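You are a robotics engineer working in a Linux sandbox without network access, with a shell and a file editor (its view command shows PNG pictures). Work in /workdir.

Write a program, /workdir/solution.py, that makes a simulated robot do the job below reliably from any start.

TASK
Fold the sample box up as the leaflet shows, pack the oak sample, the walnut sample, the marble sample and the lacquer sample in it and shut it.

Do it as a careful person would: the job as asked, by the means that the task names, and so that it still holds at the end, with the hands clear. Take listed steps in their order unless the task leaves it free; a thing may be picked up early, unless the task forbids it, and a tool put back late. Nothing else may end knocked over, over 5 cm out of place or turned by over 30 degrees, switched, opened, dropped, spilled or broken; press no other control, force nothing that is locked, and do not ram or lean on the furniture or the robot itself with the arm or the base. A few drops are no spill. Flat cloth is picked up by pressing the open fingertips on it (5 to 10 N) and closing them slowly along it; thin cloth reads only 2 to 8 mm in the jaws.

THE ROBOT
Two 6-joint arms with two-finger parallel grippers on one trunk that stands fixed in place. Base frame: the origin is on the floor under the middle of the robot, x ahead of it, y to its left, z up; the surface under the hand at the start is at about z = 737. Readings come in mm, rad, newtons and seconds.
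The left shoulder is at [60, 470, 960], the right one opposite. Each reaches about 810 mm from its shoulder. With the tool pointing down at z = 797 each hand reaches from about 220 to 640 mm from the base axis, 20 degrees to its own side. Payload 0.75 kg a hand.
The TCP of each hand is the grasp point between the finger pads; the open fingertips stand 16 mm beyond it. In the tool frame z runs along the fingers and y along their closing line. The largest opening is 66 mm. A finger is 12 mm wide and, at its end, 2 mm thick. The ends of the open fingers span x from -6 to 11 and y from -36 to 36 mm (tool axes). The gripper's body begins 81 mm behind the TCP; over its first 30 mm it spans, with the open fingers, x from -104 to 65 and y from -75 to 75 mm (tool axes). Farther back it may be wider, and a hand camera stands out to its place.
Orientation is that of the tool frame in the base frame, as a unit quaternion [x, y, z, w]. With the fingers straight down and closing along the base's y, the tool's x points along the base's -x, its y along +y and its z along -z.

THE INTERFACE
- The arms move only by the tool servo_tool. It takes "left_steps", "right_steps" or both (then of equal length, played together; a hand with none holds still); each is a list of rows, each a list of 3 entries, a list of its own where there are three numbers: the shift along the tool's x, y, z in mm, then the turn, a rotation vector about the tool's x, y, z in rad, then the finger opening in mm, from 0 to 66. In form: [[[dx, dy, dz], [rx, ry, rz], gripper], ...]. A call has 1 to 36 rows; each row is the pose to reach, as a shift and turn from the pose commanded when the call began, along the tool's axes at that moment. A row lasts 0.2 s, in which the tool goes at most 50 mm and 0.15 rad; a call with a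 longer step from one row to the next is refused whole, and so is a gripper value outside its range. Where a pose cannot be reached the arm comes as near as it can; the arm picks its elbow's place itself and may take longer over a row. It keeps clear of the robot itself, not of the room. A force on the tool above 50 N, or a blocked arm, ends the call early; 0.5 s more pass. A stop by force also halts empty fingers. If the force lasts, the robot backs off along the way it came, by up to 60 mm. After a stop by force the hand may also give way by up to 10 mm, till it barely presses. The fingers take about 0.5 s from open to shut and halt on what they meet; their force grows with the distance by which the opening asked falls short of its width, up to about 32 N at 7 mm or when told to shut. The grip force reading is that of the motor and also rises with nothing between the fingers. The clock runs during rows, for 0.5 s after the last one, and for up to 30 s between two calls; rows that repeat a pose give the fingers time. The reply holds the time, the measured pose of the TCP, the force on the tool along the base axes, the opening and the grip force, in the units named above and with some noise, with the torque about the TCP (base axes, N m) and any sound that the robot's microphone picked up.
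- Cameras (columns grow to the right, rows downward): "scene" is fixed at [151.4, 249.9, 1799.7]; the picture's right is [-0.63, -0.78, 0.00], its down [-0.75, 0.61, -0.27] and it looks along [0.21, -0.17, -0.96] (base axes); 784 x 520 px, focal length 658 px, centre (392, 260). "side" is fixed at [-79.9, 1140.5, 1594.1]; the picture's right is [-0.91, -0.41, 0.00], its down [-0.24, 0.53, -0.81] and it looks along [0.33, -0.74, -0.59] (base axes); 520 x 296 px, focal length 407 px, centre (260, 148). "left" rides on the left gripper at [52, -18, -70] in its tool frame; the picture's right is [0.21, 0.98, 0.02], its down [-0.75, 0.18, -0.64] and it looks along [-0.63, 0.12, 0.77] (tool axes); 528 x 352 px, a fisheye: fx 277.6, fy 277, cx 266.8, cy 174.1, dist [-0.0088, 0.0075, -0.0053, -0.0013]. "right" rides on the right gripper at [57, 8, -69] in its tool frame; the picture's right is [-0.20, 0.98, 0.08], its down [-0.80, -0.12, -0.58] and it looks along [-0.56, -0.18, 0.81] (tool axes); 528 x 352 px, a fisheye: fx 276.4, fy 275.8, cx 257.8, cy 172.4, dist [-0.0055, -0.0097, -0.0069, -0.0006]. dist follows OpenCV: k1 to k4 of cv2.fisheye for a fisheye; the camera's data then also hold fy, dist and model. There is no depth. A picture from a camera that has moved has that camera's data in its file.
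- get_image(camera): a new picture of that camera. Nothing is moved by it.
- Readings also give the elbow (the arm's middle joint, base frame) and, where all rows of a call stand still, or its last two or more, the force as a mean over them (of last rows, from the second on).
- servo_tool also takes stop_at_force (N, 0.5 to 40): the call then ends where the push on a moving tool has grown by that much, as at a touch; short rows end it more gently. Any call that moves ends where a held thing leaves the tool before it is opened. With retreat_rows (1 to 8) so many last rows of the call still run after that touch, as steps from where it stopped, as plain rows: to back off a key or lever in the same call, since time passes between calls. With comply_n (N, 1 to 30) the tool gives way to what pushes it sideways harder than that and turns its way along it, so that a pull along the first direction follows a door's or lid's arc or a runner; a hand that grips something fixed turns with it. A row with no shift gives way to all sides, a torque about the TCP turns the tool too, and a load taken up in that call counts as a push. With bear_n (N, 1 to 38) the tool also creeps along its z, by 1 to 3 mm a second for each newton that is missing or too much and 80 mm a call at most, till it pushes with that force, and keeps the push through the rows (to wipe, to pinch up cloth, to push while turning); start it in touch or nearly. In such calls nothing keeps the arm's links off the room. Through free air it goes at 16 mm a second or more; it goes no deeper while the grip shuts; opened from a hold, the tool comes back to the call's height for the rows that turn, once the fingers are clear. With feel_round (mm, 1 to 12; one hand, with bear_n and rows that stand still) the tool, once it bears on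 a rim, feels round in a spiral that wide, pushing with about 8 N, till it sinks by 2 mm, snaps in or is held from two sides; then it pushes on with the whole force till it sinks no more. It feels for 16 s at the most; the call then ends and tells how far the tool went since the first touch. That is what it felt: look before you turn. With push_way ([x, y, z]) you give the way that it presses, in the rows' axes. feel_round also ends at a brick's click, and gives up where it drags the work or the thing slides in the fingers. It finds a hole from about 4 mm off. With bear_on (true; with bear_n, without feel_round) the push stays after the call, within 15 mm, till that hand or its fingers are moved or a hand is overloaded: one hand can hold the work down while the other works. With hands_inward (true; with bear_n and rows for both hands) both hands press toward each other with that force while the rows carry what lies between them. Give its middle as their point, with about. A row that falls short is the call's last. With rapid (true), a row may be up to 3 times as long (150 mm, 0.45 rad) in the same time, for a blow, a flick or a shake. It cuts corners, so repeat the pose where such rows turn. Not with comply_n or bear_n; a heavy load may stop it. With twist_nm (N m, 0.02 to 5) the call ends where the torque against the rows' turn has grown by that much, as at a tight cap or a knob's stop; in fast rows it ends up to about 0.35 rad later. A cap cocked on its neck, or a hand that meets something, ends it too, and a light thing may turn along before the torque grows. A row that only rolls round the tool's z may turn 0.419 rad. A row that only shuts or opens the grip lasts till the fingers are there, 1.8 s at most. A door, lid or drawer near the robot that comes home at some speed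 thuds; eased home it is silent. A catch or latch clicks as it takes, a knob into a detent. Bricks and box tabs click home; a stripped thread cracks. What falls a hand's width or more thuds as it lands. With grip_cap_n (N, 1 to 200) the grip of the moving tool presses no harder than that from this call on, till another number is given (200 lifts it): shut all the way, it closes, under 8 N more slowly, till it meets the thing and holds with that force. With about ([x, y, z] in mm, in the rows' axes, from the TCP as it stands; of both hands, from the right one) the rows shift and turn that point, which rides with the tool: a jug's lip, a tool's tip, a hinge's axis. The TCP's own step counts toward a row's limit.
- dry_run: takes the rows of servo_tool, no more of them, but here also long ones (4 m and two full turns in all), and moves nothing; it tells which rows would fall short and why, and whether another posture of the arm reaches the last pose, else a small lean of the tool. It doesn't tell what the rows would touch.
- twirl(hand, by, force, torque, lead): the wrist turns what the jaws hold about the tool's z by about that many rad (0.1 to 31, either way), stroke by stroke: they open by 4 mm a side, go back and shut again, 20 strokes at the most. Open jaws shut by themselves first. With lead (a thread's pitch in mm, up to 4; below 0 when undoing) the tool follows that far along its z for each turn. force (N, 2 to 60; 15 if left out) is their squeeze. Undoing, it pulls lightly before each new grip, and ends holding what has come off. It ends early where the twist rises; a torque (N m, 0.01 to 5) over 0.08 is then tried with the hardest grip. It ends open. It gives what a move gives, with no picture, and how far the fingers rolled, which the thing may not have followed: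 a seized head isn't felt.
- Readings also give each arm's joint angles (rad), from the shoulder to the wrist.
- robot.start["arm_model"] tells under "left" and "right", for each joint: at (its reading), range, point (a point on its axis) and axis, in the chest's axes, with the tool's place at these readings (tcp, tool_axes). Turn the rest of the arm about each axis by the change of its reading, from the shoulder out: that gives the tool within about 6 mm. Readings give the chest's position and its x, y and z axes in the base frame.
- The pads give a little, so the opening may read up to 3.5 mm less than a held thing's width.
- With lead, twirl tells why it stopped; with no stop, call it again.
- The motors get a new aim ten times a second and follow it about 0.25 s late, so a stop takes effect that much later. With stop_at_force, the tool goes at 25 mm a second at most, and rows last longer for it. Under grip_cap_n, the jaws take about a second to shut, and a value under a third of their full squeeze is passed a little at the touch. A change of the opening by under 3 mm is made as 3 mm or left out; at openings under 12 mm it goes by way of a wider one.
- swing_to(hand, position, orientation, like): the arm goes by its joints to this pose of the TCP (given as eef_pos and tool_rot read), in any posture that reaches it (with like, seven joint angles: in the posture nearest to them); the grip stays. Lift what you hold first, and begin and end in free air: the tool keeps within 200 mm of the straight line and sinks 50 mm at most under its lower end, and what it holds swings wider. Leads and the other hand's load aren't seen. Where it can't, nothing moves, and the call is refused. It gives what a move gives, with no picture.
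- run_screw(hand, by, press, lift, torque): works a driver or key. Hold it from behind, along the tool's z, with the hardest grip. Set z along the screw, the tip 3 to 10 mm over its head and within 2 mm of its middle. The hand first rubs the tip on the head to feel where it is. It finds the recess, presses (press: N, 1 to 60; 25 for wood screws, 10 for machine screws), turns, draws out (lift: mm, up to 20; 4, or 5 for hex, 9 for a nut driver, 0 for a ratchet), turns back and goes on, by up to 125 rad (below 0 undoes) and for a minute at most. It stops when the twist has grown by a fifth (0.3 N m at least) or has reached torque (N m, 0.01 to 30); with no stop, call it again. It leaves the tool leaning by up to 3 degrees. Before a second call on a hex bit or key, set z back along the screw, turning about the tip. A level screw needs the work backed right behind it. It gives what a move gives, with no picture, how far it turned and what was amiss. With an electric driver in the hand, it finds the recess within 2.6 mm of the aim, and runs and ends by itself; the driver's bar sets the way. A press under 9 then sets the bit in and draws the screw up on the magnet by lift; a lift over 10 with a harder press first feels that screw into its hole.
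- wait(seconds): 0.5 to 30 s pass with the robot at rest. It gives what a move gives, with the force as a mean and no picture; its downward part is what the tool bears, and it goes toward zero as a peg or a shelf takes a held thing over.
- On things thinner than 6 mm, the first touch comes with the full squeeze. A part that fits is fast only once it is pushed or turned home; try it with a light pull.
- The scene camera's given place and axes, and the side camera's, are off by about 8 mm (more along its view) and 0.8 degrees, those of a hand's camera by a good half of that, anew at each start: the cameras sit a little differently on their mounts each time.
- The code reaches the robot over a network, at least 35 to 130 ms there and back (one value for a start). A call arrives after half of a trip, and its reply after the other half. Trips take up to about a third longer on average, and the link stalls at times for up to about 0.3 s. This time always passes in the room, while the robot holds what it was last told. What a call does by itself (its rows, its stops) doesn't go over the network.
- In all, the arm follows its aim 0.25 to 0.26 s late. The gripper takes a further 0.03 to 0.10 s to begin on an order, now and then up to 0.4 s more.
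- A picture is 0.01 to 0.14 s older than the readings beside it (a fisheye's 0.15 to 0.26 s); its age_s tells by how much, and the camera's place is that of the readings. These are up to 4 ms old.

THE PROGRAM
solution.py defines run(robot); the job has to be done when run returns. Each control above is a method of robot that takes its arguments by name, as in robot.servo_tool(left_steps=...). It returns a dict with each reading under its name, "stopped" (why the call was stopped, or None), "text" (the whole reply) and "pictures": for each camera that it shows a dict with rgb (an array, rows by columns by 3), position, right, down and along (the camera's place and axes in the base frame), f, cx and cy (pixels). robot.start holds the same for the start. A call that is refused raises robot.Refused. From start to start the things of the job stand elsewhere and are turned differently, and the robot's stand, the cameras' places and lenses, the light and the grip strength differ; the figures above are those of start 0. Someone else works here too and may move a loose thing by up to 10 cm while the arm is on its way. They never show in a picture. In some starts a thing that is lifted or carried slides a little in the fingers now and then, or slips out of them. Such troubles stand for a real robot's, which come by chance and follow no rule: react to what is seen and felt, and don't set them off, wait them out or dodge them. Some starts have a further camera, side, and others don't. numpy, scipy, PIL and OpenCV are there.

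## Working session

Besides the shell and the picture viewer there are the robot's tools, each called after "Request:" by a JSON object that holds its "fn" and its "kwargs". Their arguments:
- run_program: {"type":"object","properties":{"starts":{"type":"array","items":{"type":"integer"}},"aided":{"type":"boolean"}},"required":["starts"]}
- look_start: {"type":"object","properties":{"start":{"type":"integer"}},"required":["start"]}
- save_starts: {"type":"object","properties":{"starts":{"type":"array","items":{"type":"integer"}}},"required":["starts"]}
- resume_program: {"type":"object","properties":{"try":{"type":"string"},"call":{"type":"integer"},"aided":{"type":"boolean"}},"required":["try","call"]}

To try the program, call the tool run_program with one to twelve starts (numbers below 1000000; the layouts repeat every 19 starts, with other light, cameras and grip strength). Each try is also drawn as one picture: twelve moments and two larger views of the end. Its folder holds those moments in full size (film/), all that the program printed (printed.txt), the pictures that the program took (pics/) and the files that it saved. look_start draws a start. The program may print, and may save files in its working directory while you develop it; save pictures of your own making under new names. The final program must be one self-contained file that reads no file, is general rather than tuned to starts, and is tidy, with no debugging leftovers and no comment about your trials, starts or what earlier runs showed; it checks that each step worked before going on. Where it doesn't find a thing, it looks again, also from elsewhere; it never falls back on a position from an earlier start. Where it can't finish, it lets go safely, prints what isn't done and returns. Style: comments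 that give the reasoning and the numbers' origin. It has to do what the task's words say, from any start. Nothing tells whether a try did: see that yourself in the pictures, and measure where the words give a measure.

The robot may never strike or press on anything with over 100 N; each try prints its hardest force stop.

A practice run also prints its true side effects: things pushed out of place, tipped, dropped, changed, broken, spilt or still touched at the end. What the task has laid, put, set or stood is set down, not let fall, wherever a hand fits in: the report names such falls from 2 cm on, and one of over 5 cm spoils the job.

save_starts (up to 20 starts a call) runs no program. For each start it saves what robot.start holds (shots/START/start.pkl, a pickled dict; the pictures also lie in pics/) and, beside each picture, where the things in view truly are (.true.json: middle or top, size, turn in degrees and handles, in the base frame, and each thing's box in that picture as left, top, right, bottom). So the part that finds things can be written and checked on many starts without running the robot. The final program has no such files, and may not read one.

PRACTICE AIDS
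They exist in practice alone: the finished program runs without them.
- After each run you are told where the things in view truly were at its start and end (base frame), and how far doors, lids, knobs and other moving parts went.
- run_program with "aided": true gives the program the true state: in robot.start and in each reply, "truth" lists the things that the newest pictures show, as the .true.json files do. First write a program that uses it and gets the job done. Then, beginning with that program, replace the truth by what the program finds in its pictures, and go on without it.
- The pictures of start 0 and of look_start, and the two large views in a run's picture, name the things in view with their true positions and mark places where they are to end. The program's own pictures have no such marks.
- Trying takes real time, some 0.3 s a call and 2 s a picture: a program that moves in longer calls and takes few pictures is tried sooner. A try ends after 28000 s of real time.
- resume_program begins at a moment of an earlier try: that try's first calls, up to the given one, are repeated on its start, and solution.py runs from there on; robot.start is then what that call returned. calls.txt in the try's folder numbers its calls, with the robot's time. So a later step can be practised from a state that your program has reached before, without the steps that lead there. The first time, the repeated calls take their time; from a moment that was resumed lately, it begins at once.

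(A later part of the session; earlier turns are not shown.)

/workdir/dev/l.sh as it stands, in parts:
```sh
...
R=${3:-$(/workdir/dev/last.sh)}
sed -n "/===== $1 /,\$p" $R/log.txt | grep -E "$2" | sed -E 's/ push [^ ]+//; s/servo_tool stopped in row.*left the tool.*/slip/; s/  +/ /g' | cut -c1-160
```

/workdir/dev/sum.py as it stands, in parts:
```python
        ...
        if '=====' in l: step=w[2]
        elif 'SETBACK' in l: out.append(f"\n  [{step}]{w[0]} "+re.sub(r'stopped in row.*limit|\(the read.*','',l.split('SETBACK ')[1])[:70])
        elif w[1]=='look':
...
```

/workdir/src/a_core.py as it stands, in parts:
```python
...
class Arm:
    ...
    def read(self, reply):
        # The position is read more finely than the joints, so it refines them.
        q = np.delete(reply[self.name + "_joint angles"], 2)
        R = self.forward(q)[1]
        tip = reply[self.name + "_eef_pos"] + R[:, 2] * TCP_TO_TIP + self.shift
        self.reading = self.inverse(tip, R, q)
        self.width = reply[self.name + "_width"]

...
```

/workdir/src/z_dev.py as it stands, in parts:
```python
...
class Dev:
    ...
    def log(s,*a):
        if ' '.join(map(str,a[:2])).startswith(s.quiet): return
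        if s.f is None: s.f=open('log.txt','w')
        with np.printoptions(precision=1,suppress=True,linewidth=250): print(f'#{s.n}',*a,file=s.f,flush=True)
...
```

Request:
{"fn": "run_program", "kwargs": {"starts": [0,1,2,3], "aided": true}}

```text
start 0: the program ran to its end; ended at 516 s after 254 calls; force stops 3, the hardest at 62 N; side effects: none; picture: runs/084_start0/film.png
truly, at the start (base frame, mm): sample box middle [489.0, 228.0, 738.0], turned 12.0 degrees; oak sample middle [308.0, -141.0, 746.0], turned -9.0 degrees; sample box inside top [489.0, 229.0, 740.0], turned 12.0 degrees; walnut sample middle [508.0, -53.0, 746.0], turned 55.0 degrees; marble sample middle [348.0, -17.0, 746.0], turned -122.0 degrees; lacquer sample middle [447.0, -187.0, 746.0], turned -153.0 degrees; sample box left front ear middle [400.0, 93.0, 738.0], turned to -0.0 degrees (shut 90.0, open 0.0); sample box left side middle [376.0, 203.0, 738.0], turned to 0.0 degrees (shut 90.0, open 0.0); sample box inner wall middle [523.0, 66.0, 738.0], turned to 0.0 degrees (shut 90.0, open 0.0); sample box wall top middle [518.0, 93.0, 738.0], turned to -0.0 degrees (shut 90.0, open 0.0); sample box front wall middle [512.0, 119.0, 738.0], turned to -0.0 degrees (shut 90.0, open 0.0); sample box left back ear middle [353.0, 311.0, 738.0], turned to 0.0 degrees (shut 90.0, open 0.0); sample box back wall middle [466.0, 336.0, 738.0], turned to -0.0 degrees (shut 90.0, open 0.0)
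truly, at the end (base frame, mm): sample box middle [402.0, 66.0, 738.0], turned 1.0 degrees; oak sample middle [597.0, -299.0, 746.0], turned -73.0 degrees; sample box inside top [402.0, 67.0, 740.0], turned 1.0 degrees; walnut sample middle [579.0, -208.0, 746.0], turned 115.0 degrees; marble sample middle [330.0, 592.0, 746.0], turned -67.0 degrees; lacquer sample middle [501.0, -270.0, 746.0], turned -66.0 degrees; sample box left lid wing middle [293.0, 284.0, 738.0], turned to 0.0 degrees (shut 90.0, open 0.0); sample box lid flap middle [398.0, 383.0, 738.0], turned to 0.0 degrees (shut 90.0, open 0.0); sample box lid middle [399.0, 282.0, 738.0], turned to -0.0 degrees (shut 90.0, open 0.0); sample box left back ear middle [285.0, 174.0, 740.0], turned to 0.2 degrees (shut 90.0, open 0.0); sample box back wall middle [400.0, 176.0, 738.0], turned to 0.0 degrees (shut 90.0, open 0.0); sample box right lid wing middle [505.0, 287.0, 738.0], turned to 0.0 degrees (shut 90.0, open 0.0); sample box inner wall middle [404.0, -99.0, 739.0], turned to -0.0 degrees (shut 90.0, open 0.0); sample box right back ear middle [516.0, 177.0, 738.0], turned to 0.0 degrees (shut 90.0, open 0.0); sample box left side middle [286.0, 64.0, 740.0], turned to 3.0 degrees (shut 90.0, open 0.0); sample box wall top middle [404.0, -72.0, 738.0], turned to 0.1 degrees (shut 90.0, open 0.0)
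truly, parts that move: sample box left front ear turns from 90 (shut) to 0 (open) degrees: -0 at the start, -0 to -0 on the way, 0 at the end; sample box left side turns from 90 (shut) to 0 (open) degrees: 0 at the start, 0 to 19.6 on the way, 3 at the end; sample box inner wall turns from 90 (shut) to 0 (open) degrees: 0 at the start, 0 to 0 on the way, -0 at the end; sample box wall top turns from 90 (shut) to 0 (open) degrees: -0 at the start, -0 to 0.1 on the way, 0.1 at the end; sample box front wall turns from 90 (shut) to 0 (open) degrees: -0 at the start, -0 to 0.1 on the way, 0 at the end; sample box left back ear turns from 90 (shut) to 0 (open) degrees: 0 at the start, 0 to 0.2 on the way, 0.2 at the end; sample box back wall turns from 90 (shut) to 0 (open) degrees: -0 at the start, -0 to -0 on the way, 0 at the end; sample box left lid wing turns from 90 (shut) to 0 (open) degrees: 0 at the start, 0 to 0 on the way, 0 at the end
Could not fold the left side: the left arm was stopped: stopped in row 2 (left hand): the force on the tool passed its limit at 57 N (the readings are from after the stop); the commanded pose is now the measured one.

start 1: the program ran to its end; ended at 551 s after 259 calls; force stops 0; side effects: none; picture: runs/084_start1/film.png
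truly, at the start (base frame, mm): sample box middle [373.0, 129.0, 738.0], turned -12.0 degrees; oak sample middle [449.0, -283.0, 745.0], turned 145.0 degrees; sample box inside top [373.0, 130.0, 740.0], turned -12.0 degrees; walnut sample middle [561.0, -149.0, 745.0], turned -105.0 degrees; marble sample middle [254.0, -151.0, 745.0], turned -112.0 degrees; lacquer sample middle [224.0, -258.0, 745.0], turned 69.0 degrees; sample box left front ear middle [237.0, 42.0, 738.0], turned to -0.0 degrees (shut 90.0, open 0.0); sample box front wall middle [350.0, 20.0, 738.0], turned to -0.0 degrees (shut 90.0, open 0.0); sample box left side middle [260.0, 152.0, 738.0], turned to 0.0 degrees (shut 90.0, open 0.0); sample box wall top middle [345.0, -7.0, 738.0], turned to -0.0 degrees (shut 90.0, open 0.0); sample box inner wall middle [339.0, -33.0, 738.0], turned to 0.0 degrees (shut 90.0, open 0.0); sample box right front ear middle [463.0, -5.0, 738.0], turned to -0.0 degrees (shut 90.0, open 0.0); sample box left back ear middle [282.0, 260.0, 738.0], turned to 0.0 degrees (shut 90.0, open 0.0); sample box back wall middle [395.0, 237.0, 738.0], turned to -0.0 degrees (shut 90.0, open 0.0); sample box right side middle [486.0, 105.0, 738.0], turned to 0.0 degrees (shut 90.0, open 0.0); sample box right back ear middle [508.0, 213.0, 738.0], turned to 0.0 degrees (shut 90.0, open 0.0)
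truly, at the end (base frame, mm): sample box middle [384.0, 65.0, 738.0], turned 3.0 degrees; oak sample middle [490.0, -303.0, 745.0], turned 111.0 degrees; sample box inside top [384.0, 67.0, 740.0], turned 3.0 degrees; walnut sample middle [563.0, -232.0, 745.0], turned -65.0 degrees; marble sample middle [291.0, -342.0, 745.0], turned -60.0 degrees; lacquer sample middle [224.0, -258.0, 745.0], turned 69.0 degrees; sample box lid flap middle [370.0, 382.0, 738.0], turned to 0.0 degrees (shut 90.0, open 0.0); sample box left lid wing middle [269.0, 280.0, 738.0], turned to 0.0 degrees (shut 90.0, open 0.0); sample box lid middle [375.0, 281.0, 738.0], turned to -0.0 degrees (shut 90.0, open 0.0); sample box left back ear middle [281.0, 171.0, 761.0], turned to 0.4 degrees (shut 90.0, open 0.0); sample box right lid wing middle [480.0, 289.0, 738.0], turned to 0.0 degrees (shut 90.0, open 0.0); sample box back wall middle [379.0, 176.0, 738.0], turned to 0.0 degrees (shut 90.0, open 0.0); sample box right back ear middle [494.0, 181.0, 741.0], turned to 0.0 degrees (shut 90.0, open 0.0); sample box left side middle [286.0, 61.0, 761.0], turned to 73.3 degrees (shut 90.0, open 0.0); sample box inner wall middle [391.0, -100.0, 738.0], turned to 0.1 degrees (shut 90.0, open 0.0); sample box left front ear middle [291.0, -51.0, 761.0], turned to 0.0 degrees (shut 90.0, open 0.0)
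truly, parts that move: sample box left front ear turns from 90 (shut) to 0 (open) degrees: -0 at the start, -0 to -0 on the way, 0 at the end; sample box front wall turns from 90 (shut) to 0 (open) degrees: -0 at the start, -0 to 0.1 on the way, 0 at the end; sample box left side turns from 90 (shut) to 0 (open) degrees: 0 at the start, 0 to 124.7 on the way, 73.3 at the end; sample box wall top turns from 90 (shut) to 0 (open) degrees: -0 at the start, -0.1 to 0.1 on the way, 0.1 at the end; sample box inner wall turns from 90 (shut) to 0 (open) degrees: 0 at the start, 0 to 0.1 on the way, 0.1 at the end; sample box right front ear turns from 90 (shut) to 0 (open) degrees: -0 at the start, -0 to -0 on the way, -0 at the end; sample box left back ear turns from 90 (shut) to 0 (open) degrees: 0 at the start, 0 to 0.5 on the way, 0.4 at the end; sample box back wall turns from 90 (shut) to 0 (open) degrees: -0 at the start, -0 to -0 on the way, 0 at the end
Could not fold the right side: the left arm does not reach [492. 124. 751.].

start 2: the program ran to its end; ended at 1678 s after 719 calls; force stops 2, the hardest at 57 N; side effects: none; picture: runs/084_start2/film.png
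truly, at the start (base frame, mm): sample box middle [481.0, 190.0, 733.0], turned 13.0 degrees; oak sample middle [457.0, -168.0, 740.0], turned -19.0 degrees; sample box inside top [480.0, 191.0, 734.0], turned 13.0 degrees; walnut sample middle [305.0, -159.0, 740.0], turned 94.0 degrees; marble sample middle [531.0, -239.0, 740.0], turned -91.0 degrees; lacquer sample middle [364.0, -62.0, 740.0], turned -152.0 degrees; sample box left side middle [368.0, 165.0, 733.0], turned to 0.0 degrees (shut 90.0, open 0.0); sample box left front ear middle [392.0, 55.0, 733.0], turned to -0.0 degrees (shut 90.0, open 0.0); sample box left back ear middle [344.0, 272.0, 733.0], turned to 0.0 degrees (shut 90.0, open 0.0); sample box front wall middle [505.0, 82.0, 733.0], turned to -0.0 degrees (shut 90.0, open 0.0); sample box wall top middle [511.0, 55.0, 733.0], turned to -0.0 degrees (shut 90.0, open 0.0); sample box inner wall middle [517.0, 29.0, 733.0], turned to 0.0 degrees (shut 90.0, open 0.0); sample box back wall middle [457.0, 298.0, 733.0], turned to -0.0 degrees (shut 90.0, open 0.0); sample box left lid wing middle [330.0, 381.0, 733.0], turned to 0.0 degrees (shut 90.0, open 0.0); sample box right side middle [594.0, 215.0, 733.0], turned to 0.0 degrees (shut 90.0, open 0.0); sample box right front ear middle [618.0, 105.0, 733.0], turned to -0.0 degrees (shut 90.0, open 0.0)
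truly, at the end (base frame, mm): sample box middle [423.0, -63.0, 733.0], turned -3.0 degrees; oak sample middle [455.0, -28.0, 743.0], turned -7.0 degrees; sample box inside top [423.0, -62.0, 734.0], turned -3.0 degrees; walnut sample middle [388.0, -24.0, 743.0], turned 176.0 degrees; marble sample middle [453.0, -100.0, 743.0], turned 176.0 degrees; lacquer sample middle [383.0, -86.0, 743.0], turned -4.0 degrees; sample box lid flap middle [432.0, 130.0, 918.0], turned to 74.9 degrees (shut 90.0, open 0.0); sample box left lid wing middle [343.0, 92.0, 846.0], turned to 88.5 degrees (shut 90.0, open 0.0); sample box left front ear middle [356.0, -143.0, 758.0], turned to 89.6 degrees (shut 90.0, open 0.0); sample box wall top middle [418.0, -147.0, 782.0], turned to 77.3 degrees (shut 90.0, open 0.0); sample box lid middle [431.0, 102.0, 834.0], turned to 19.5 degrees (shut 90.0, open 0.0); sample box front wall middle [418.0, -150.0, 757.0], turned to 89.6 degrees (shut 90.0, open 0.0); sample box inner wall middle [418.0, -143.0, 759.0], turned to 101.6 degrees (shut 90.0, open 0.0); sample box left side middle [331.0, -59.0, 757.0], turned to 89.0 degrees (shut 90.0, open 0.0); sample box right lid wing middle [522.0, 84.0, 846.0], turned to 74.7 degrees (shut 90.0, open 0.0); sample box left back ear middle [362.0, 22.0, 757.0], turned to 92.7 degrees (shut 90.0, open 0.0)
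truly, parts that move: sample box left side turns from 90 (shut) to 0 (open) degrees: 0 at the start, 0 to 129.8 on the way, 89 at the end; sample box left front ear turns from 90 (shut) to 0 (open) degrees: -0 at the start, -0 to 146.4 on the way, 89.6 at the end; sample box left back ear turns from 90 (shut) to 0 (open) degrees: 0 at the start, 0 to 154.9 on the way, 92.7 at the end; sample box front wall turns from 90 (shut) to 0 (open) degrees: -0 at the start, -0.1 to 90.7 on the way, 89.6 at the end; sample box wall top turns from 90 (shut) to 0 (open) degrees: -0 at the start, -0 to 89.9 on the way, 77.3 at the end; sample box inner wall turns from 90 (shut) to 0 (open) degrees: 0 at the start, -0.1 to 129.7 on the way, 101.6 at the end; sample box back wall turns from 90 (shut) to 0 (open) degrees: -0 at the start, -3 to 91.1 on the way, 90.2 at the end; sample box left lid wing turns from 90 (shut) to 0 (open) degrees: 0 at the start, 0 to 148.3 on the way, 88.5 at the end
Could not shut the box: the right arm was stopped: stopped in row 3 (right hand): the force on the tool passed its limit at 57 N (the readings are from after the stop); the commanded pose is now the measured one.

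start 3: the program ran to its end; ended at 563 s after 266 calls; force stops 0; side effects: none; picture: runs/084_start3/film.png
truly, at the start (base frame, mm): sample box middle [424.0, 181.0, 735.0], turned 3.0 degrees; oak sample middle [276.0, -15.0, 743.0], turned 98.0 degrees; sample box inside top [424.0, 183.0, 736.0], turned 3.0 degrees; walnut sample middle [410.0, -159.0, 743.0], turned -80.0 degrees; marble sample middle [541.0, -130.0, 743.0], turned 77.0 degrees; lacquer sample middle [433.0, -62.0, 743.0], turned 95.0 degrees; sample box inner wall middle [433.0, 16.0, 735.0], turned to 0.0 degrees (shut 90.0, open 0.0); sample box left front ear middle [315.0, 62.0, 735.0], turned to -0.0 degrees (shut 90.0, open 0.0); sample box wall top middle [432.0, 43.0, 735.0], turned to -0.0 degrees (shut 90.0, open 0.0); sample box left side middle [309.0, 174.0, 735.0], turned to 0.0 degrees (shut 90.0, open 0.0); sample box front wall middle [430.0, 70.0, 735.0], turned to -0.0 degrees (shut 90.0, open 0.0); sample box left back ear middle [303.0, 284.0, 735.0], turned to 0.0 degrees (shut 90.0, open 0.0); sample box back wall middle [418.0, 291.0, 735.0], turned to -0.0 degrees (shut 90.0, open 0.0); sample box right side middle [540.0, 187.0, 735.0], turned to 0.0 degrees (shut 90.0, open 0.0); sample box left lid wing middle [306.0, 394.0, 735.0], turned to 0.0 degrees (shut 90.0, open 0.0); sample box right back ear middle [533.0, 297.0, 735.0], turned to 0.0 degrees (shut 90.0, open 0.0)
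truly, at the end (base frame, mm): sample box middle [418.0, 62.0, 735.0], turned -1.0 degrees; oak sample middle [374.0, -395.0, 743.0], turned 104.0 degrees; sample box inside top [419.0, 64.0, 736.0], turned -1.0 degrees; walnut sample middle [512.0, -275.0, 743.0], turned -68.0 degrees; marble sample middle [582.0, -214.0, 743.0], turned 117.0 degrees; lacquer sample middle [288.0, -294.0, 743.0], turned 126.0 degrees; sample box left lid wing middle [316.0, 283.0, 735.0], turned to 0.0 degrees (shut 90.0, open 0.0); sample box lid flap middle [423.0, 379.0, 735.0], turned to -0.0 degrees (shut 90.0, open 0.0); sample box lid middle [421.0, 278.0, 735.0], turned to 0.0 degrees (shut 90.0, open 0.0); sample box left back ear middle [321.0, 173.0, 758.0], turned to 0.0 degrees (shut 90.0, open 0.0); sample box back wall middle [420.0, 173.0, 735.0], turned to -0.0 degrees (shut 90.0, open 0.0); sample box right lid wing middle [527.0, 280.0, 735.0], turned to -0.0 degrees (shut 90.0, open 0.0); sample box left side middle [319.0, 63.0, 758.0], turned to 71.9 degrees (shut 90.0, open 0.0); sample box inner wall middle [416.0, -103.0, 735.0], turned to -0.0 degrees (shut 90.0, open 0.0); sample box right back ear middle [535.0, 171.0, 735.0], turned to 0.0 degrees (shut 90.0, open 0.0); sample box left front ear middle [318.0, -49.0, 758.0], turned to 0.0 degrees (shut 90.0, open 0.0)
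truly, parts that move: sample box inner wall turns from 90 (shut) to 0 (open) degrees: 0 at the start, 0 to 0 on the way, -0 at the end; sample box left front ear turns from 90 (shut) to 0 (open) degrees: -0 at the start, -0 to -0 on the way, 0 at the end; sample box wall top turns from 90 (shut) to 0 (open) degrees: -0 at the start, -0 to 0.1 on the way, 0.1 at the end; sample box left side turns from 90 (shut) to 0 (open) degrees: 0 at the start, 0 to 121.7 on the way, 71.9 at the end; sample box front wall turns from 90 (shut) to 0 (open) degrees: -0 at the start, -0 to 0.1 on the way, 0.1 at the end; sample box left back ear turns from 90 (shut) to 0 (open) degrees: 0 at the start, 0 to 0 on the way, 0 at the end; sample box back wall turns from 90 (shut) to 0 (open) degrees: -0 at the start, -0 to -0 on the way, -0 at the end; sample box right side turns from 90 (shut) to 0 (open) degrees: 0 at the start, 0 to 0 on the way, 0 at the end
Could not fold the left side: the left side stands at 105 degrees.
```

```bash
cd /workdir && python3 dev/sum.py 84; grep -hE "survey|touch |drop|shut tilt|tipped 42" runs/084_start[01]/log.txt | cut -c1-140
```

```text
## 084_start0 last step 2 pushes 3 maxerr 6 
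  [2]#192 the left arm was stopped:  at 62 N  
  [2]#213 the left arm was stopped:  at 60 N  
  [2]#250 the left arm was stopped:  at 57 N 
## 084_start1 last step 3 pushes 2 maxerr 3 LS123 
  [3]#225 the right side did not come up 
  [3]#241 the left arm does not reach [508. 120. 751.] 
  [3]#256 the left arm does not reach [492. 124. 751.]
## 084_start2 last step 18 pushes 4 maxerr 4 LS130 
  [3]#237 the right side did not come up RS134 RBE156 LBE155 RFE146 LFE146 pWT57 rWT78 rWT89 RW146 LW148 FL112 [18]tight1 
  [18]#680 the right arm was stopped:  at 53 N  [18]tight1 
  [18]#715 the right arm was stopped:  at 57 N 
## 084_start3 last step 2 pushes 2 maxerr 4 
  [2]#209 the left side did not come up LS116 
  [2]#257 the left side stands at 105 degrees [2]#265 share 0.60 
  [2]#265 the left side stands at 105 degrees
#35 survey 1638 1642 err 6,0,4,0
#37 plan touch the card left (-40, 0, 1) 48 48
#40   touch lag -4,4,1 push 0,0,-10 w0.0 err 6,0,4,0 
#42 survey err 7,0,3,1 [np.float64(-0.0)]
#168 survey 2208 2434 err 6,-1,1,0
#168 plan touch the card right (-110, 0, 1) 48 48
#171   touch lag -4,-5,-1 push 0,0,-10 w0.0 err 6,-1,1,0 
#173 plan touch the card left (-40, 0, 1) 29 29
#179   touch lag -2,6,1 push 0,0,-10 w0.0 err 6,-1,1,0 
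#181 survey err 5,0,-1,0 [np.float64(0.9), np.float64(-0.0), np.float64(-0.3)]
#185   drop 7.7 lag -2,6,0 push 0,0,-24 w64.8 err 5,0,-1,0 
#187   shut tilt -1.4 is -1.1 G16.5 lag -1,6,0 push 0,0,-24 w52.6 err 5,0,-1,0 
#190   tipped 42 G0.0 lag -3,4,2 push 0,0,-24 w37.4 err 5,1,-1,0 
#206   drop 7.7 lag -3,6,0 push 0,0,-24 w64.8 err 6,0,-1,0 
#208   shut tilt -1.4 is -0.9 G13.2 lag -2,5,0 push 0,0,-24 w53.3 err 7,0,-1,0 
#211   tipped 42 G0.0 lag -3,4,2 push 0,0,-24 w37.4 err 6,1,-1,0 
#243   drop 7.6 lag -3,5,0 push 0,0,-24 w63.7 err 6,-2,-1,0 
#245   shut tilt -1.4 is -0.9 G12.4 lag -1,5,0 push 0,0,-24 w52.9 err 7,-1,-1,0 
#248   tipped 42 G0.1 lag -1,4,-2 push 0,0,-24 w38.9 err 6,0,-1,0 LS=3
#35 survey 1608 1619 err -3,2,0,1
#35 plan touch the card right (-140, 0, 1) 48 48
#41   touch lag -3,-6,0 push 0,0,-10 w0.0 err -3,2,0,1 
#43 plan touch the card left (-40, 0, 1) 48 48
#49   touch lag -5,3,3 push 0,0,-10 w0.0 err -3,2,0,1 
#51 survey err -3,1,-2,1 [np.float64(-0.2), np.float64(0.1)]
#155 survey 2351 2366 err -1,3,-2,0
#155 plan touch the card right (-110, 0, 1) 39 39
#158   touch lag -3,-5,1 push 0,0,-10 w0.0 err -1,3,-2,0 
#160 plan touch the card left (-40, 0, 1) 34 34
#166   touch lag -1,3,2 push 0,0,-10 w0.0 err -2,3,-2,0 
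#168 survey err -2,4,-2,0 [np.float64(-0.1), np.float64(-0.2), np.float64(-0.6), np.float64(-0.3)]
#172   drop 2.8 lag -1,3,0 push 0,0,-24 w65.0 err -2,4,-2,0 
#174   shut tilt -1.6 is -1.6 G13.3 lag 0,3,0 push 0,0,-24 w54.1 err -2,4,-2,0 
#177   tipped 42 G12.7 lag -3,2,2 push 0,0,-24 w49.4 err -2,5,-2,0 LS=49
#213   drop 3.1 lag -2,2,0 push 0,0,-24 w66.0 err -1,2,-2,0 
#215   shut tilt -1.8 is -1.9 G12.7 lag 0,2,0 push 0,0,-24 w59.8 err -2,3,-2,0 
#218   tipped 42 G0.1 lag 2,3,2 push 0,0,-24 w39.5 err 0,3,-2,0 
#237   drop 3.2 lag -1,3,-3 push 0,0,-24 w65.5 err -2,2,-1,0 
#239   shut tilt -1.9 is -1.7 G9.3 lag 2,5,-2 push 0,0,-24 w49.7 err 0,2,-1,0 
#252   drop 3.2 lag -3,4,-3 push 0,0,-24 w65.8 err -2,2,-1,0 
#254   shut tilt -1.9 is -1.8 G5.2 lag 1,6,-2 push 0,0,-24 w46.0 err 3,2,-1,0 RS=7
```

```bash
cd /workdir && r(){ awk -F'[# ]' -v a=$2 -v b=$3 '$2>=a && $2<=b' runs/$1/log.txt | sed -E 's/ push [^ ]+//; s/\(the read.*//' | cut -c1-150; echo; }; r 084_start0 183 192; r 084_start1 172 177; r 084_start1 207 241; grep -E "lift the|drop|shut tilt|tipped [0-9]" runs/084_start2/log.txt | sed -E 's/ push [^ ]+//'; echo; r 084_start3 190 266
```

```text
#185   drop 7.7 lag -2,6,0 w64.8 err 5,0,-1,0 
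#187   shut tilt -1.4 is -1.1 G16.5 lag -1,6,0 w52.6 err 5,0,-1,0 
#188   tipped 2 G15.1 lag -4,5,1 w52.6 err 5,1,-1,0 LS=4
#189   tipped 16 G0.0 lag 1,5,-1 w40.3 err 5,1,-1,0 LS=0
#190   tipped 42 G0.0 lag -3,4,2 w37.4 err 5,1,-1,0 
#192 !! servo_tool stopped in row 2 (left hand): the force on the tool passed its limit at 62 N 
#192 SETBACK the left arm was stopped: stopped in row 2 (left hand): the force on the tool passed its limit at 62 N 

#172   drop 2.8 lag -1,3,0 w65.0 err -2,4,-2,0 
#174   shut tilt -1.6 is -1.6 G13.3 lag 0,3,0 w54.1 err -2,4,-2,0 
#175   tipped 2 G13.2 lag -3,3,1 w54.1 err -2,4,-2,0 LS=4
#176   tipped 16 G13.4 lag -3,2,1 w53.0 err -2,4,-2,0 LS=21
#177   tipped 42 G12.7 lag -3,2,2 w49.4 err -2,5,-2,0 LS=49

#207   look 0.99 [415.  65.] 1 err -2,2,-2,0 LS=74
#207 ===== 3 fold the right side t=419
#209 plan lift the right side left (60, 20, 1) 14 14
#213   drop 3.1 lag -2,2,0 w66.0 err -1,2,-2,0 
#215   shut tilt -1.8 is -1.9 G12.7 lag 0,2,0 w59.8 err -2,3,-2,0 
#216   tipped 2 G13.5 lag 0,2,1 w59.5 err -2,3,-2,0 RS=6
#217   tipped 16 G0.0 lag -5,2,-1 w41.9 err 0,3,-2,0 
#218   tipped 42 G0.1 lag 2,3,2 w39.5 err 0,3,-2,0 
#225   look 1.00 [414.  65.] 1 err -1,3,-1,0 
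#225 SETBACK the right side did not come up
#230   look 0.96 [413.  64.] 1 err -2,2,-1,0 
#230 plan lift the right side left (60, 20, -1) 14 14
#237   drop 3.2 lag -1,3,-3 w65.5 err -2,2,-1,0 
#239   shut tilt -1.9 is -1.7 G9.3 lag 2,5,-2 w49.7 err 0,2,-1,0 
#240   tipped 2 G7.1 lag 4,6,-1 w43.9 err 5,1,-1,-1 RS=10
#241   tipped 16 G5.4 lag 3,8,0 w43.4 err 9,0,-1,-1 RS=23
#241 SETBACK the left arm does not reach [508. 120. 751.]

#176 plan lift the left side left (-30, 0, -1) 27 27
#180   drop 3.1 lag 0,4,0 w65.4 err -7,2,1,0 
#182   shut tilt -1.8 is -1.9 G12.8 lag -1,3,-1 w52.6 err -3,3,1,0 
#183   tipped 2 G12.8 lag -4,2,1 w52.5 err -4,4,1,0 LS=5
#184   tipped 16 G13.5 lag -3,1,1 w51.8 err -5,5,1,0 LS=20
#185   tipped 42 G13.0 lag -2,0,2 w49.1 err -7,6,1,0 LS=48
#218 plan lift the right side left (60, 20, 1) 16 16
#225   drop 2.6 lag -2,4,1 w65.7 err -3,2,1,0 
#227   shut tilt -1.4 is -1.4 G13.3 lag 1,3,1 w60.3 err -5,4,1,0 
#228   tipped 2 G13.7 lag 0,4,2 w60.1 err -5,4,1,0 RS=5
#229   tipped 16 G13.6 lag 0,4,2 w58.9 err -4,4,1,0 RS=23
#230   tipped 42 G0.0 lag -2,4,-3 w39.3 err -3,3,1,0 RS=14
#242 plan lift the right side left (60, 20, 1) 18 18
#248   drop 2.3 lag 0,3,1 w65.7 err -4,1,1,1 
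#250   shut tilt -1.2 is -1.2 G13.4 lag 1,3,1 w57.7 err -5,2,1,1 
#251   tipped 2 G13.2 lag 2,3,2 w57.5 err -5,2,1,1 RS=18
#252   tipped 16 G11.4 lag 1,3,2 w54.0 err -5,2,1,0 RS=36
#253   tipped 42 G7.5 lag 0,5,1 w43.7 err 5,2,1,0 RS=57
#442 plan lift the inner wall right (0, 0, -1) 31 31
#446   drop 2.6 lag -3,-2,0 w65.1 err -2,-1,2,1 
#448   shut tilt -1.4 is -1.3 G14.0 lag -3,-3,0 w54.9 err -3,2,2,1 
#449   tipped 2 G13.6 lag -1,-3,1 w54.7 err -4,0,1,0 WT=2 IW=2
#450   tipped 16 G12.9 lag -1,-2,1 w54.0 err -5,-1,2,0 WT=10 IW=10
#451   tipped 42 G13.1 lag 1,0,2 w51.0 err -6,-4,2,0 IW=42

#190   touch lag -1,1,1 w0.0 err -6,3,0,0 
#192 survey err -7,3,0,0 [np.float64(0.6), np.float64(0.0), np.float64(-0.8), np.float64(-0.3)]
#192 ===== 2 fold the left side t=357
#192 plan lift the left side left (0, 0, -1) 19 19
#197   drop 2.9 lag -1,0,-1 w65.3 err -7,3,0,0 
#199   shut tilt -1.7 is -1.9 G12.7 lag 0,1,-1 w53.7 err -5,3,0,1 
#200   tipped 2 G16.0 lag -3,1,1 w53.5 err -5,3,0,1 LS=5
#201   tipped 16 G13.9 lag -3,1,1 w52.7 err -5,3,0,1 LS=20
#202   tipped 42 G0.1 lag 1,0,-2 w39.4 err -5,3,0,1 LS=10
#209   look 0.98 [410.  67.] 0 err -4,4,0,0 
#209 SETBACK the left side did not come up
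#214   look 0.98 [410.  67.] 0 err -4,4,-1,0 
#214 plan lift the left side left (-30, 0, -1) 23 23
#220   drop 2.9 lag -1,2,0 w65.1 err -4,4,-1,0 
#222   shut tilt -1.6 is -1.6 G12.9 lag -2,2,0 w54.8 err -2,3,-1,0 
#223   tipped 2 G16.0 lag -4,2,1 w54.5 err -2,3,-1,0 LS=14
#224   tipped 16 G16.5 lag -3,1,1 w53.2 err -2,4,-1,0 LS=31
#225   tipped 42 G13.2 lag -2,1,2 w49.4 err -3,4,-1,0 LS=61
#232   look 0.99 [414.  67.] 1 err -4,4,-1,1 LS=32
#232 held fold the left side (25, -20, -8, -1) 23 ((-40, 2), -30, 28, 1, 66.0) 17 23 False
#241   look 0.98 [414.  66.] 1 err -4,3,-1,1 
#250   over lag -9,0,5 w63.2 err -4,3,-1,1 LS=116
#257   look 0.90 [416.  65.] 0 err -3,3,-1,1 LS=121(est 105) LBE=0(est 15)
#257 SETBACK the left side stands at 105 degrees
#265   look 0.60 [414.  66.] 0 err -4,4,-1,1 LS=72(est 105) LBE=0(est 15)
#265 SETBACK the left side stands at 105 degrees
```

```bash
cd /workdir && cat > dev/r.sh <<'EOF'
#!/bin/bash
# r.sh RUN START from to
awk -F'[# ]' -v a=$3 -v b=$4 '$2>=a && $2<=b' /workdir/runs/$(printf %03d $1)_start$2/log.txt | sed -E 's/ push [^ ]+//; s/\(the read.*//; s/servo_tool stopped in row.*left the tool.*/slip/; s/  +/ /g' | cut -c1-170; echo
EOF
chmod +x dev/r.sh; dev/r.sh 84 2 452 720 | grep -vE "sample (oak|wal|mar|lac)|curl"
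```

```text
#458 look 0.99 [396. -32.] -1 err -3,-1,1,1 WT=1(est 7) IW=22
#458 held fold the front wall (0, -1) 35 ((40, 2), 0, 15, -1, 66.0) 13 23 False
#466 look 0.97 [397. -32.] -1 err -3,0,2,1 WT=1(est 6)
#469 up lag 2,2,3 w62.4 err -5,-3,2,1 FW=85 WT=8 IW=38
#477 !! slip
#485 !! slip
#487 !! slip
#494 pinch lag 0,2,0 w8.3 err -4,0,2,1 tilt2 WT=57 RS=88
#495 rock 14 lag 0,6,-1 w12.3 err -4,-1,2,1 WT=78 IW=102 LS=89
#496 !! servo_tool heard: click, click
#496 rock 18 lag -1,8,-2 w14.6 err -4,-1,2,2 WT=89 IW=92
#497 !! servo_tool heard: click, click
#497 rock 18 lag 0,7,-2 w14.7 err -4,-1,2,1 
#504 look 0.95 [397. -33.] -2 err -3,0,2,0 WT=88(est 79) IW=91(est 100)
#504 ===== 10 raise the back wall t=1129
#504 plan hold the front wall right (0, -1) 44 44
#512 tipped lag -1,-1,0 w8.5 err -2,1,2,0 tilt6 IW=93
#513 round lag 2,-2,2 w59.8 err -2,1,2,0 tilt6 
#514 !! slip
#515 !! slip
#516 grip lag -1,-1,-1 w7.3 err -2,2,2,0 tilt5 WT=86 FL=27
#518 !! slip
#520 over lag 0,1,-2 w7.6 err -2,-1,2,0 L=11 FL=-3
#522 !! slip
#532 look 0.91 [397. -32.] -1 err -2,0,2,1 WT=85(est 79) IW=94(est 100) FL=4
#532 ===== 11 fold the right wing t=1201
#532 held fold the right wing (-18, -1) 18 ((0, 2), 0, 0, 1, 66.0) 30 18 False
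#542 look 0.92 [399. -30.] -2 err -2,0,2,0 WT=85(est 79) IW=94(est 100) BW=38
#548 grip lag -1,-1,-1 w2.0 err -2,0,2,0 
#549 over lag 3,1,-1 w2.5 err -2,0,2,0 L=-2 FL=-19 RW=146
#556 look 0.92 [399. -28.] -1 err -2,1,2,1 WT=85(est 79) IW=94(est 100)
#556 ===== 12 fold the left wing t=1276
#556 held fold the left wing (18, -1) 28 ((0, 2), 0, 0, 1, 66.0) 30 28 True
#559 grip lag 1,-1,0 w2.0 err -2,1,2,1 
#561 over lag 0,0,-1 w2.5 err -2,1,2,1 FL=-17 LW=148
#568 look 0.93 [399. -28.] -1 err -2,1,2,1 WT=85(est 79) IW=94(est 100)
#568 ===== 13 fold the flap t=1331
#568 held fold the flap (0, 1) 35 ((0, 2), 0, 0, 1, 66.0) 29 32 True
#574 grip lag 1,1,1 w2.0 err -2,1,2,1 FL=1
#575 over lag 0,0,0 w2.0 err -2,1,2,1 FL=112
#582 look 0.94 [399. -28.] -1 err -2,0,2,1 WT=85(est 79) IW=94(est 100) BW=35
#582 ===== 14 pack the oak sample t=1377
#586 plan carry the oak sample right (12, 0, 1, 0) 7 7
#597 down lag -7,-1,-1 w65.9 err -1,2,2,1 FL=66 RW=88 LW=89
#598 gripped lag -7,4,-1 w47.0 err -1,2,2,1 
#603 put lag -5,2,2 w47.0 err -4,-2,2,-1 BW=32 RS=91 RBE=87
#605 ===== 15 pack the walnut sample t=1425
#607 plan carry the walnut sample right (0, 0, 1, 0) 9 9
#615 down lag -2,-3,-1 w65.9 err -4,-2,2,-1 
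#616 gripped lag -1,-4,-1 w47.0 err -4,-2,2,-1 
#620 put lag -1,-1,-1 w47.0 err -4,-2,2,-1 
#622 ===== 16 pack the marble sample t=1455
#624 plan carry the marble sample right (0, 0, 1, 0) 7 7
#629 down lag -5,-2,-1 w65.4 err -3,-1,2,-1 
#630 gripped lag -5,3,-1 w47.5 err -3,-1,2,-1 
#634 put lag -1,0,0 w47.5 err -3,-1,2,-1 
#636 ===== 17 pack the lacquer sample t=1481
#638 plan carry the lacquer sample right (0, 0, 1, 0) 8 8
#648 down lag -8,-1,-2 w65.8 err -3,-1,2,-1 
#649 gripped lag -5,1,-2 w47.2 err -3,-1,2,-1 
#654 put lag -2,-1,0 w47.2 err -3,-1,2,-1 
#656 ===== 18 shut the box t=1519
#656 held swing the lid over (48, -1) 30 ((-83, 51), 0, 50, 1, 66.0) 21 20 False
#665 look 0.96 [399. -26.] 0 err -4,2,2,0 WT=85(est 79) IW=94(est 100)
#668 over lag 12,8,26 w65.9 err -14,9,2,1 tilt1 BW=91 L=41
#674 look 0.91 [410. -49.] -2 err -2,-1,2,-1 WT=85(est 79) RS=89 RBE=102(est 93) LBE=102(est 94) RW=77(est 89)
#674 plan tuck the flap in right (20, -1) 23 23
#674 plan back the box left (45, -1) 20 20
#674 tight travel right [-4, 1, 0, 1, -1]
#680 !! servo_tool stopped in row 4 (right hand): the force on the tool passed its limit at 53 N 
#680 SETBACK the right arm was stopped: stopped in row 4 (right hand): the force on the tool passed its limit at 53 N 
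#688 look 0.82 [410. -46.] -1 err -2,-1,2,0 WT=79 IW=100 L=19 FL=73(est 65) RBE=94 LBE=93
#688 held swing the lid over (58, -1) 48 ((-83, 51), 0, 50, 1, 66.0) 21 20 False
#696 look 0.85 [410. -43.] -1 err -2,2,2,0 FL=73(est 65)
#703 over lag 12,7,21 w65.9 err -15,11,2,2 L=42 RW=75
#709 look 0.83 [420. -65.] -3 err -1,-1,2,0 FL=73(est 66) RBE=104(est 93) LBE=104(est 94) RW=74(est 89)
#709 plan tuck the flap in right (20, -1) 23 23
#709 plan back the box left (45, -1) 20 20
#709 tight travel right [-3, 1, 0, 1, -1]
#715 !! servo_tool stopped in row 3 (right hand): the force on the tool passed its limit at 57 N 
#715 SETBACK the right arm was stopped: stopped in row 3 (right hand): the force on the tool passed its limit at 57 N 
```

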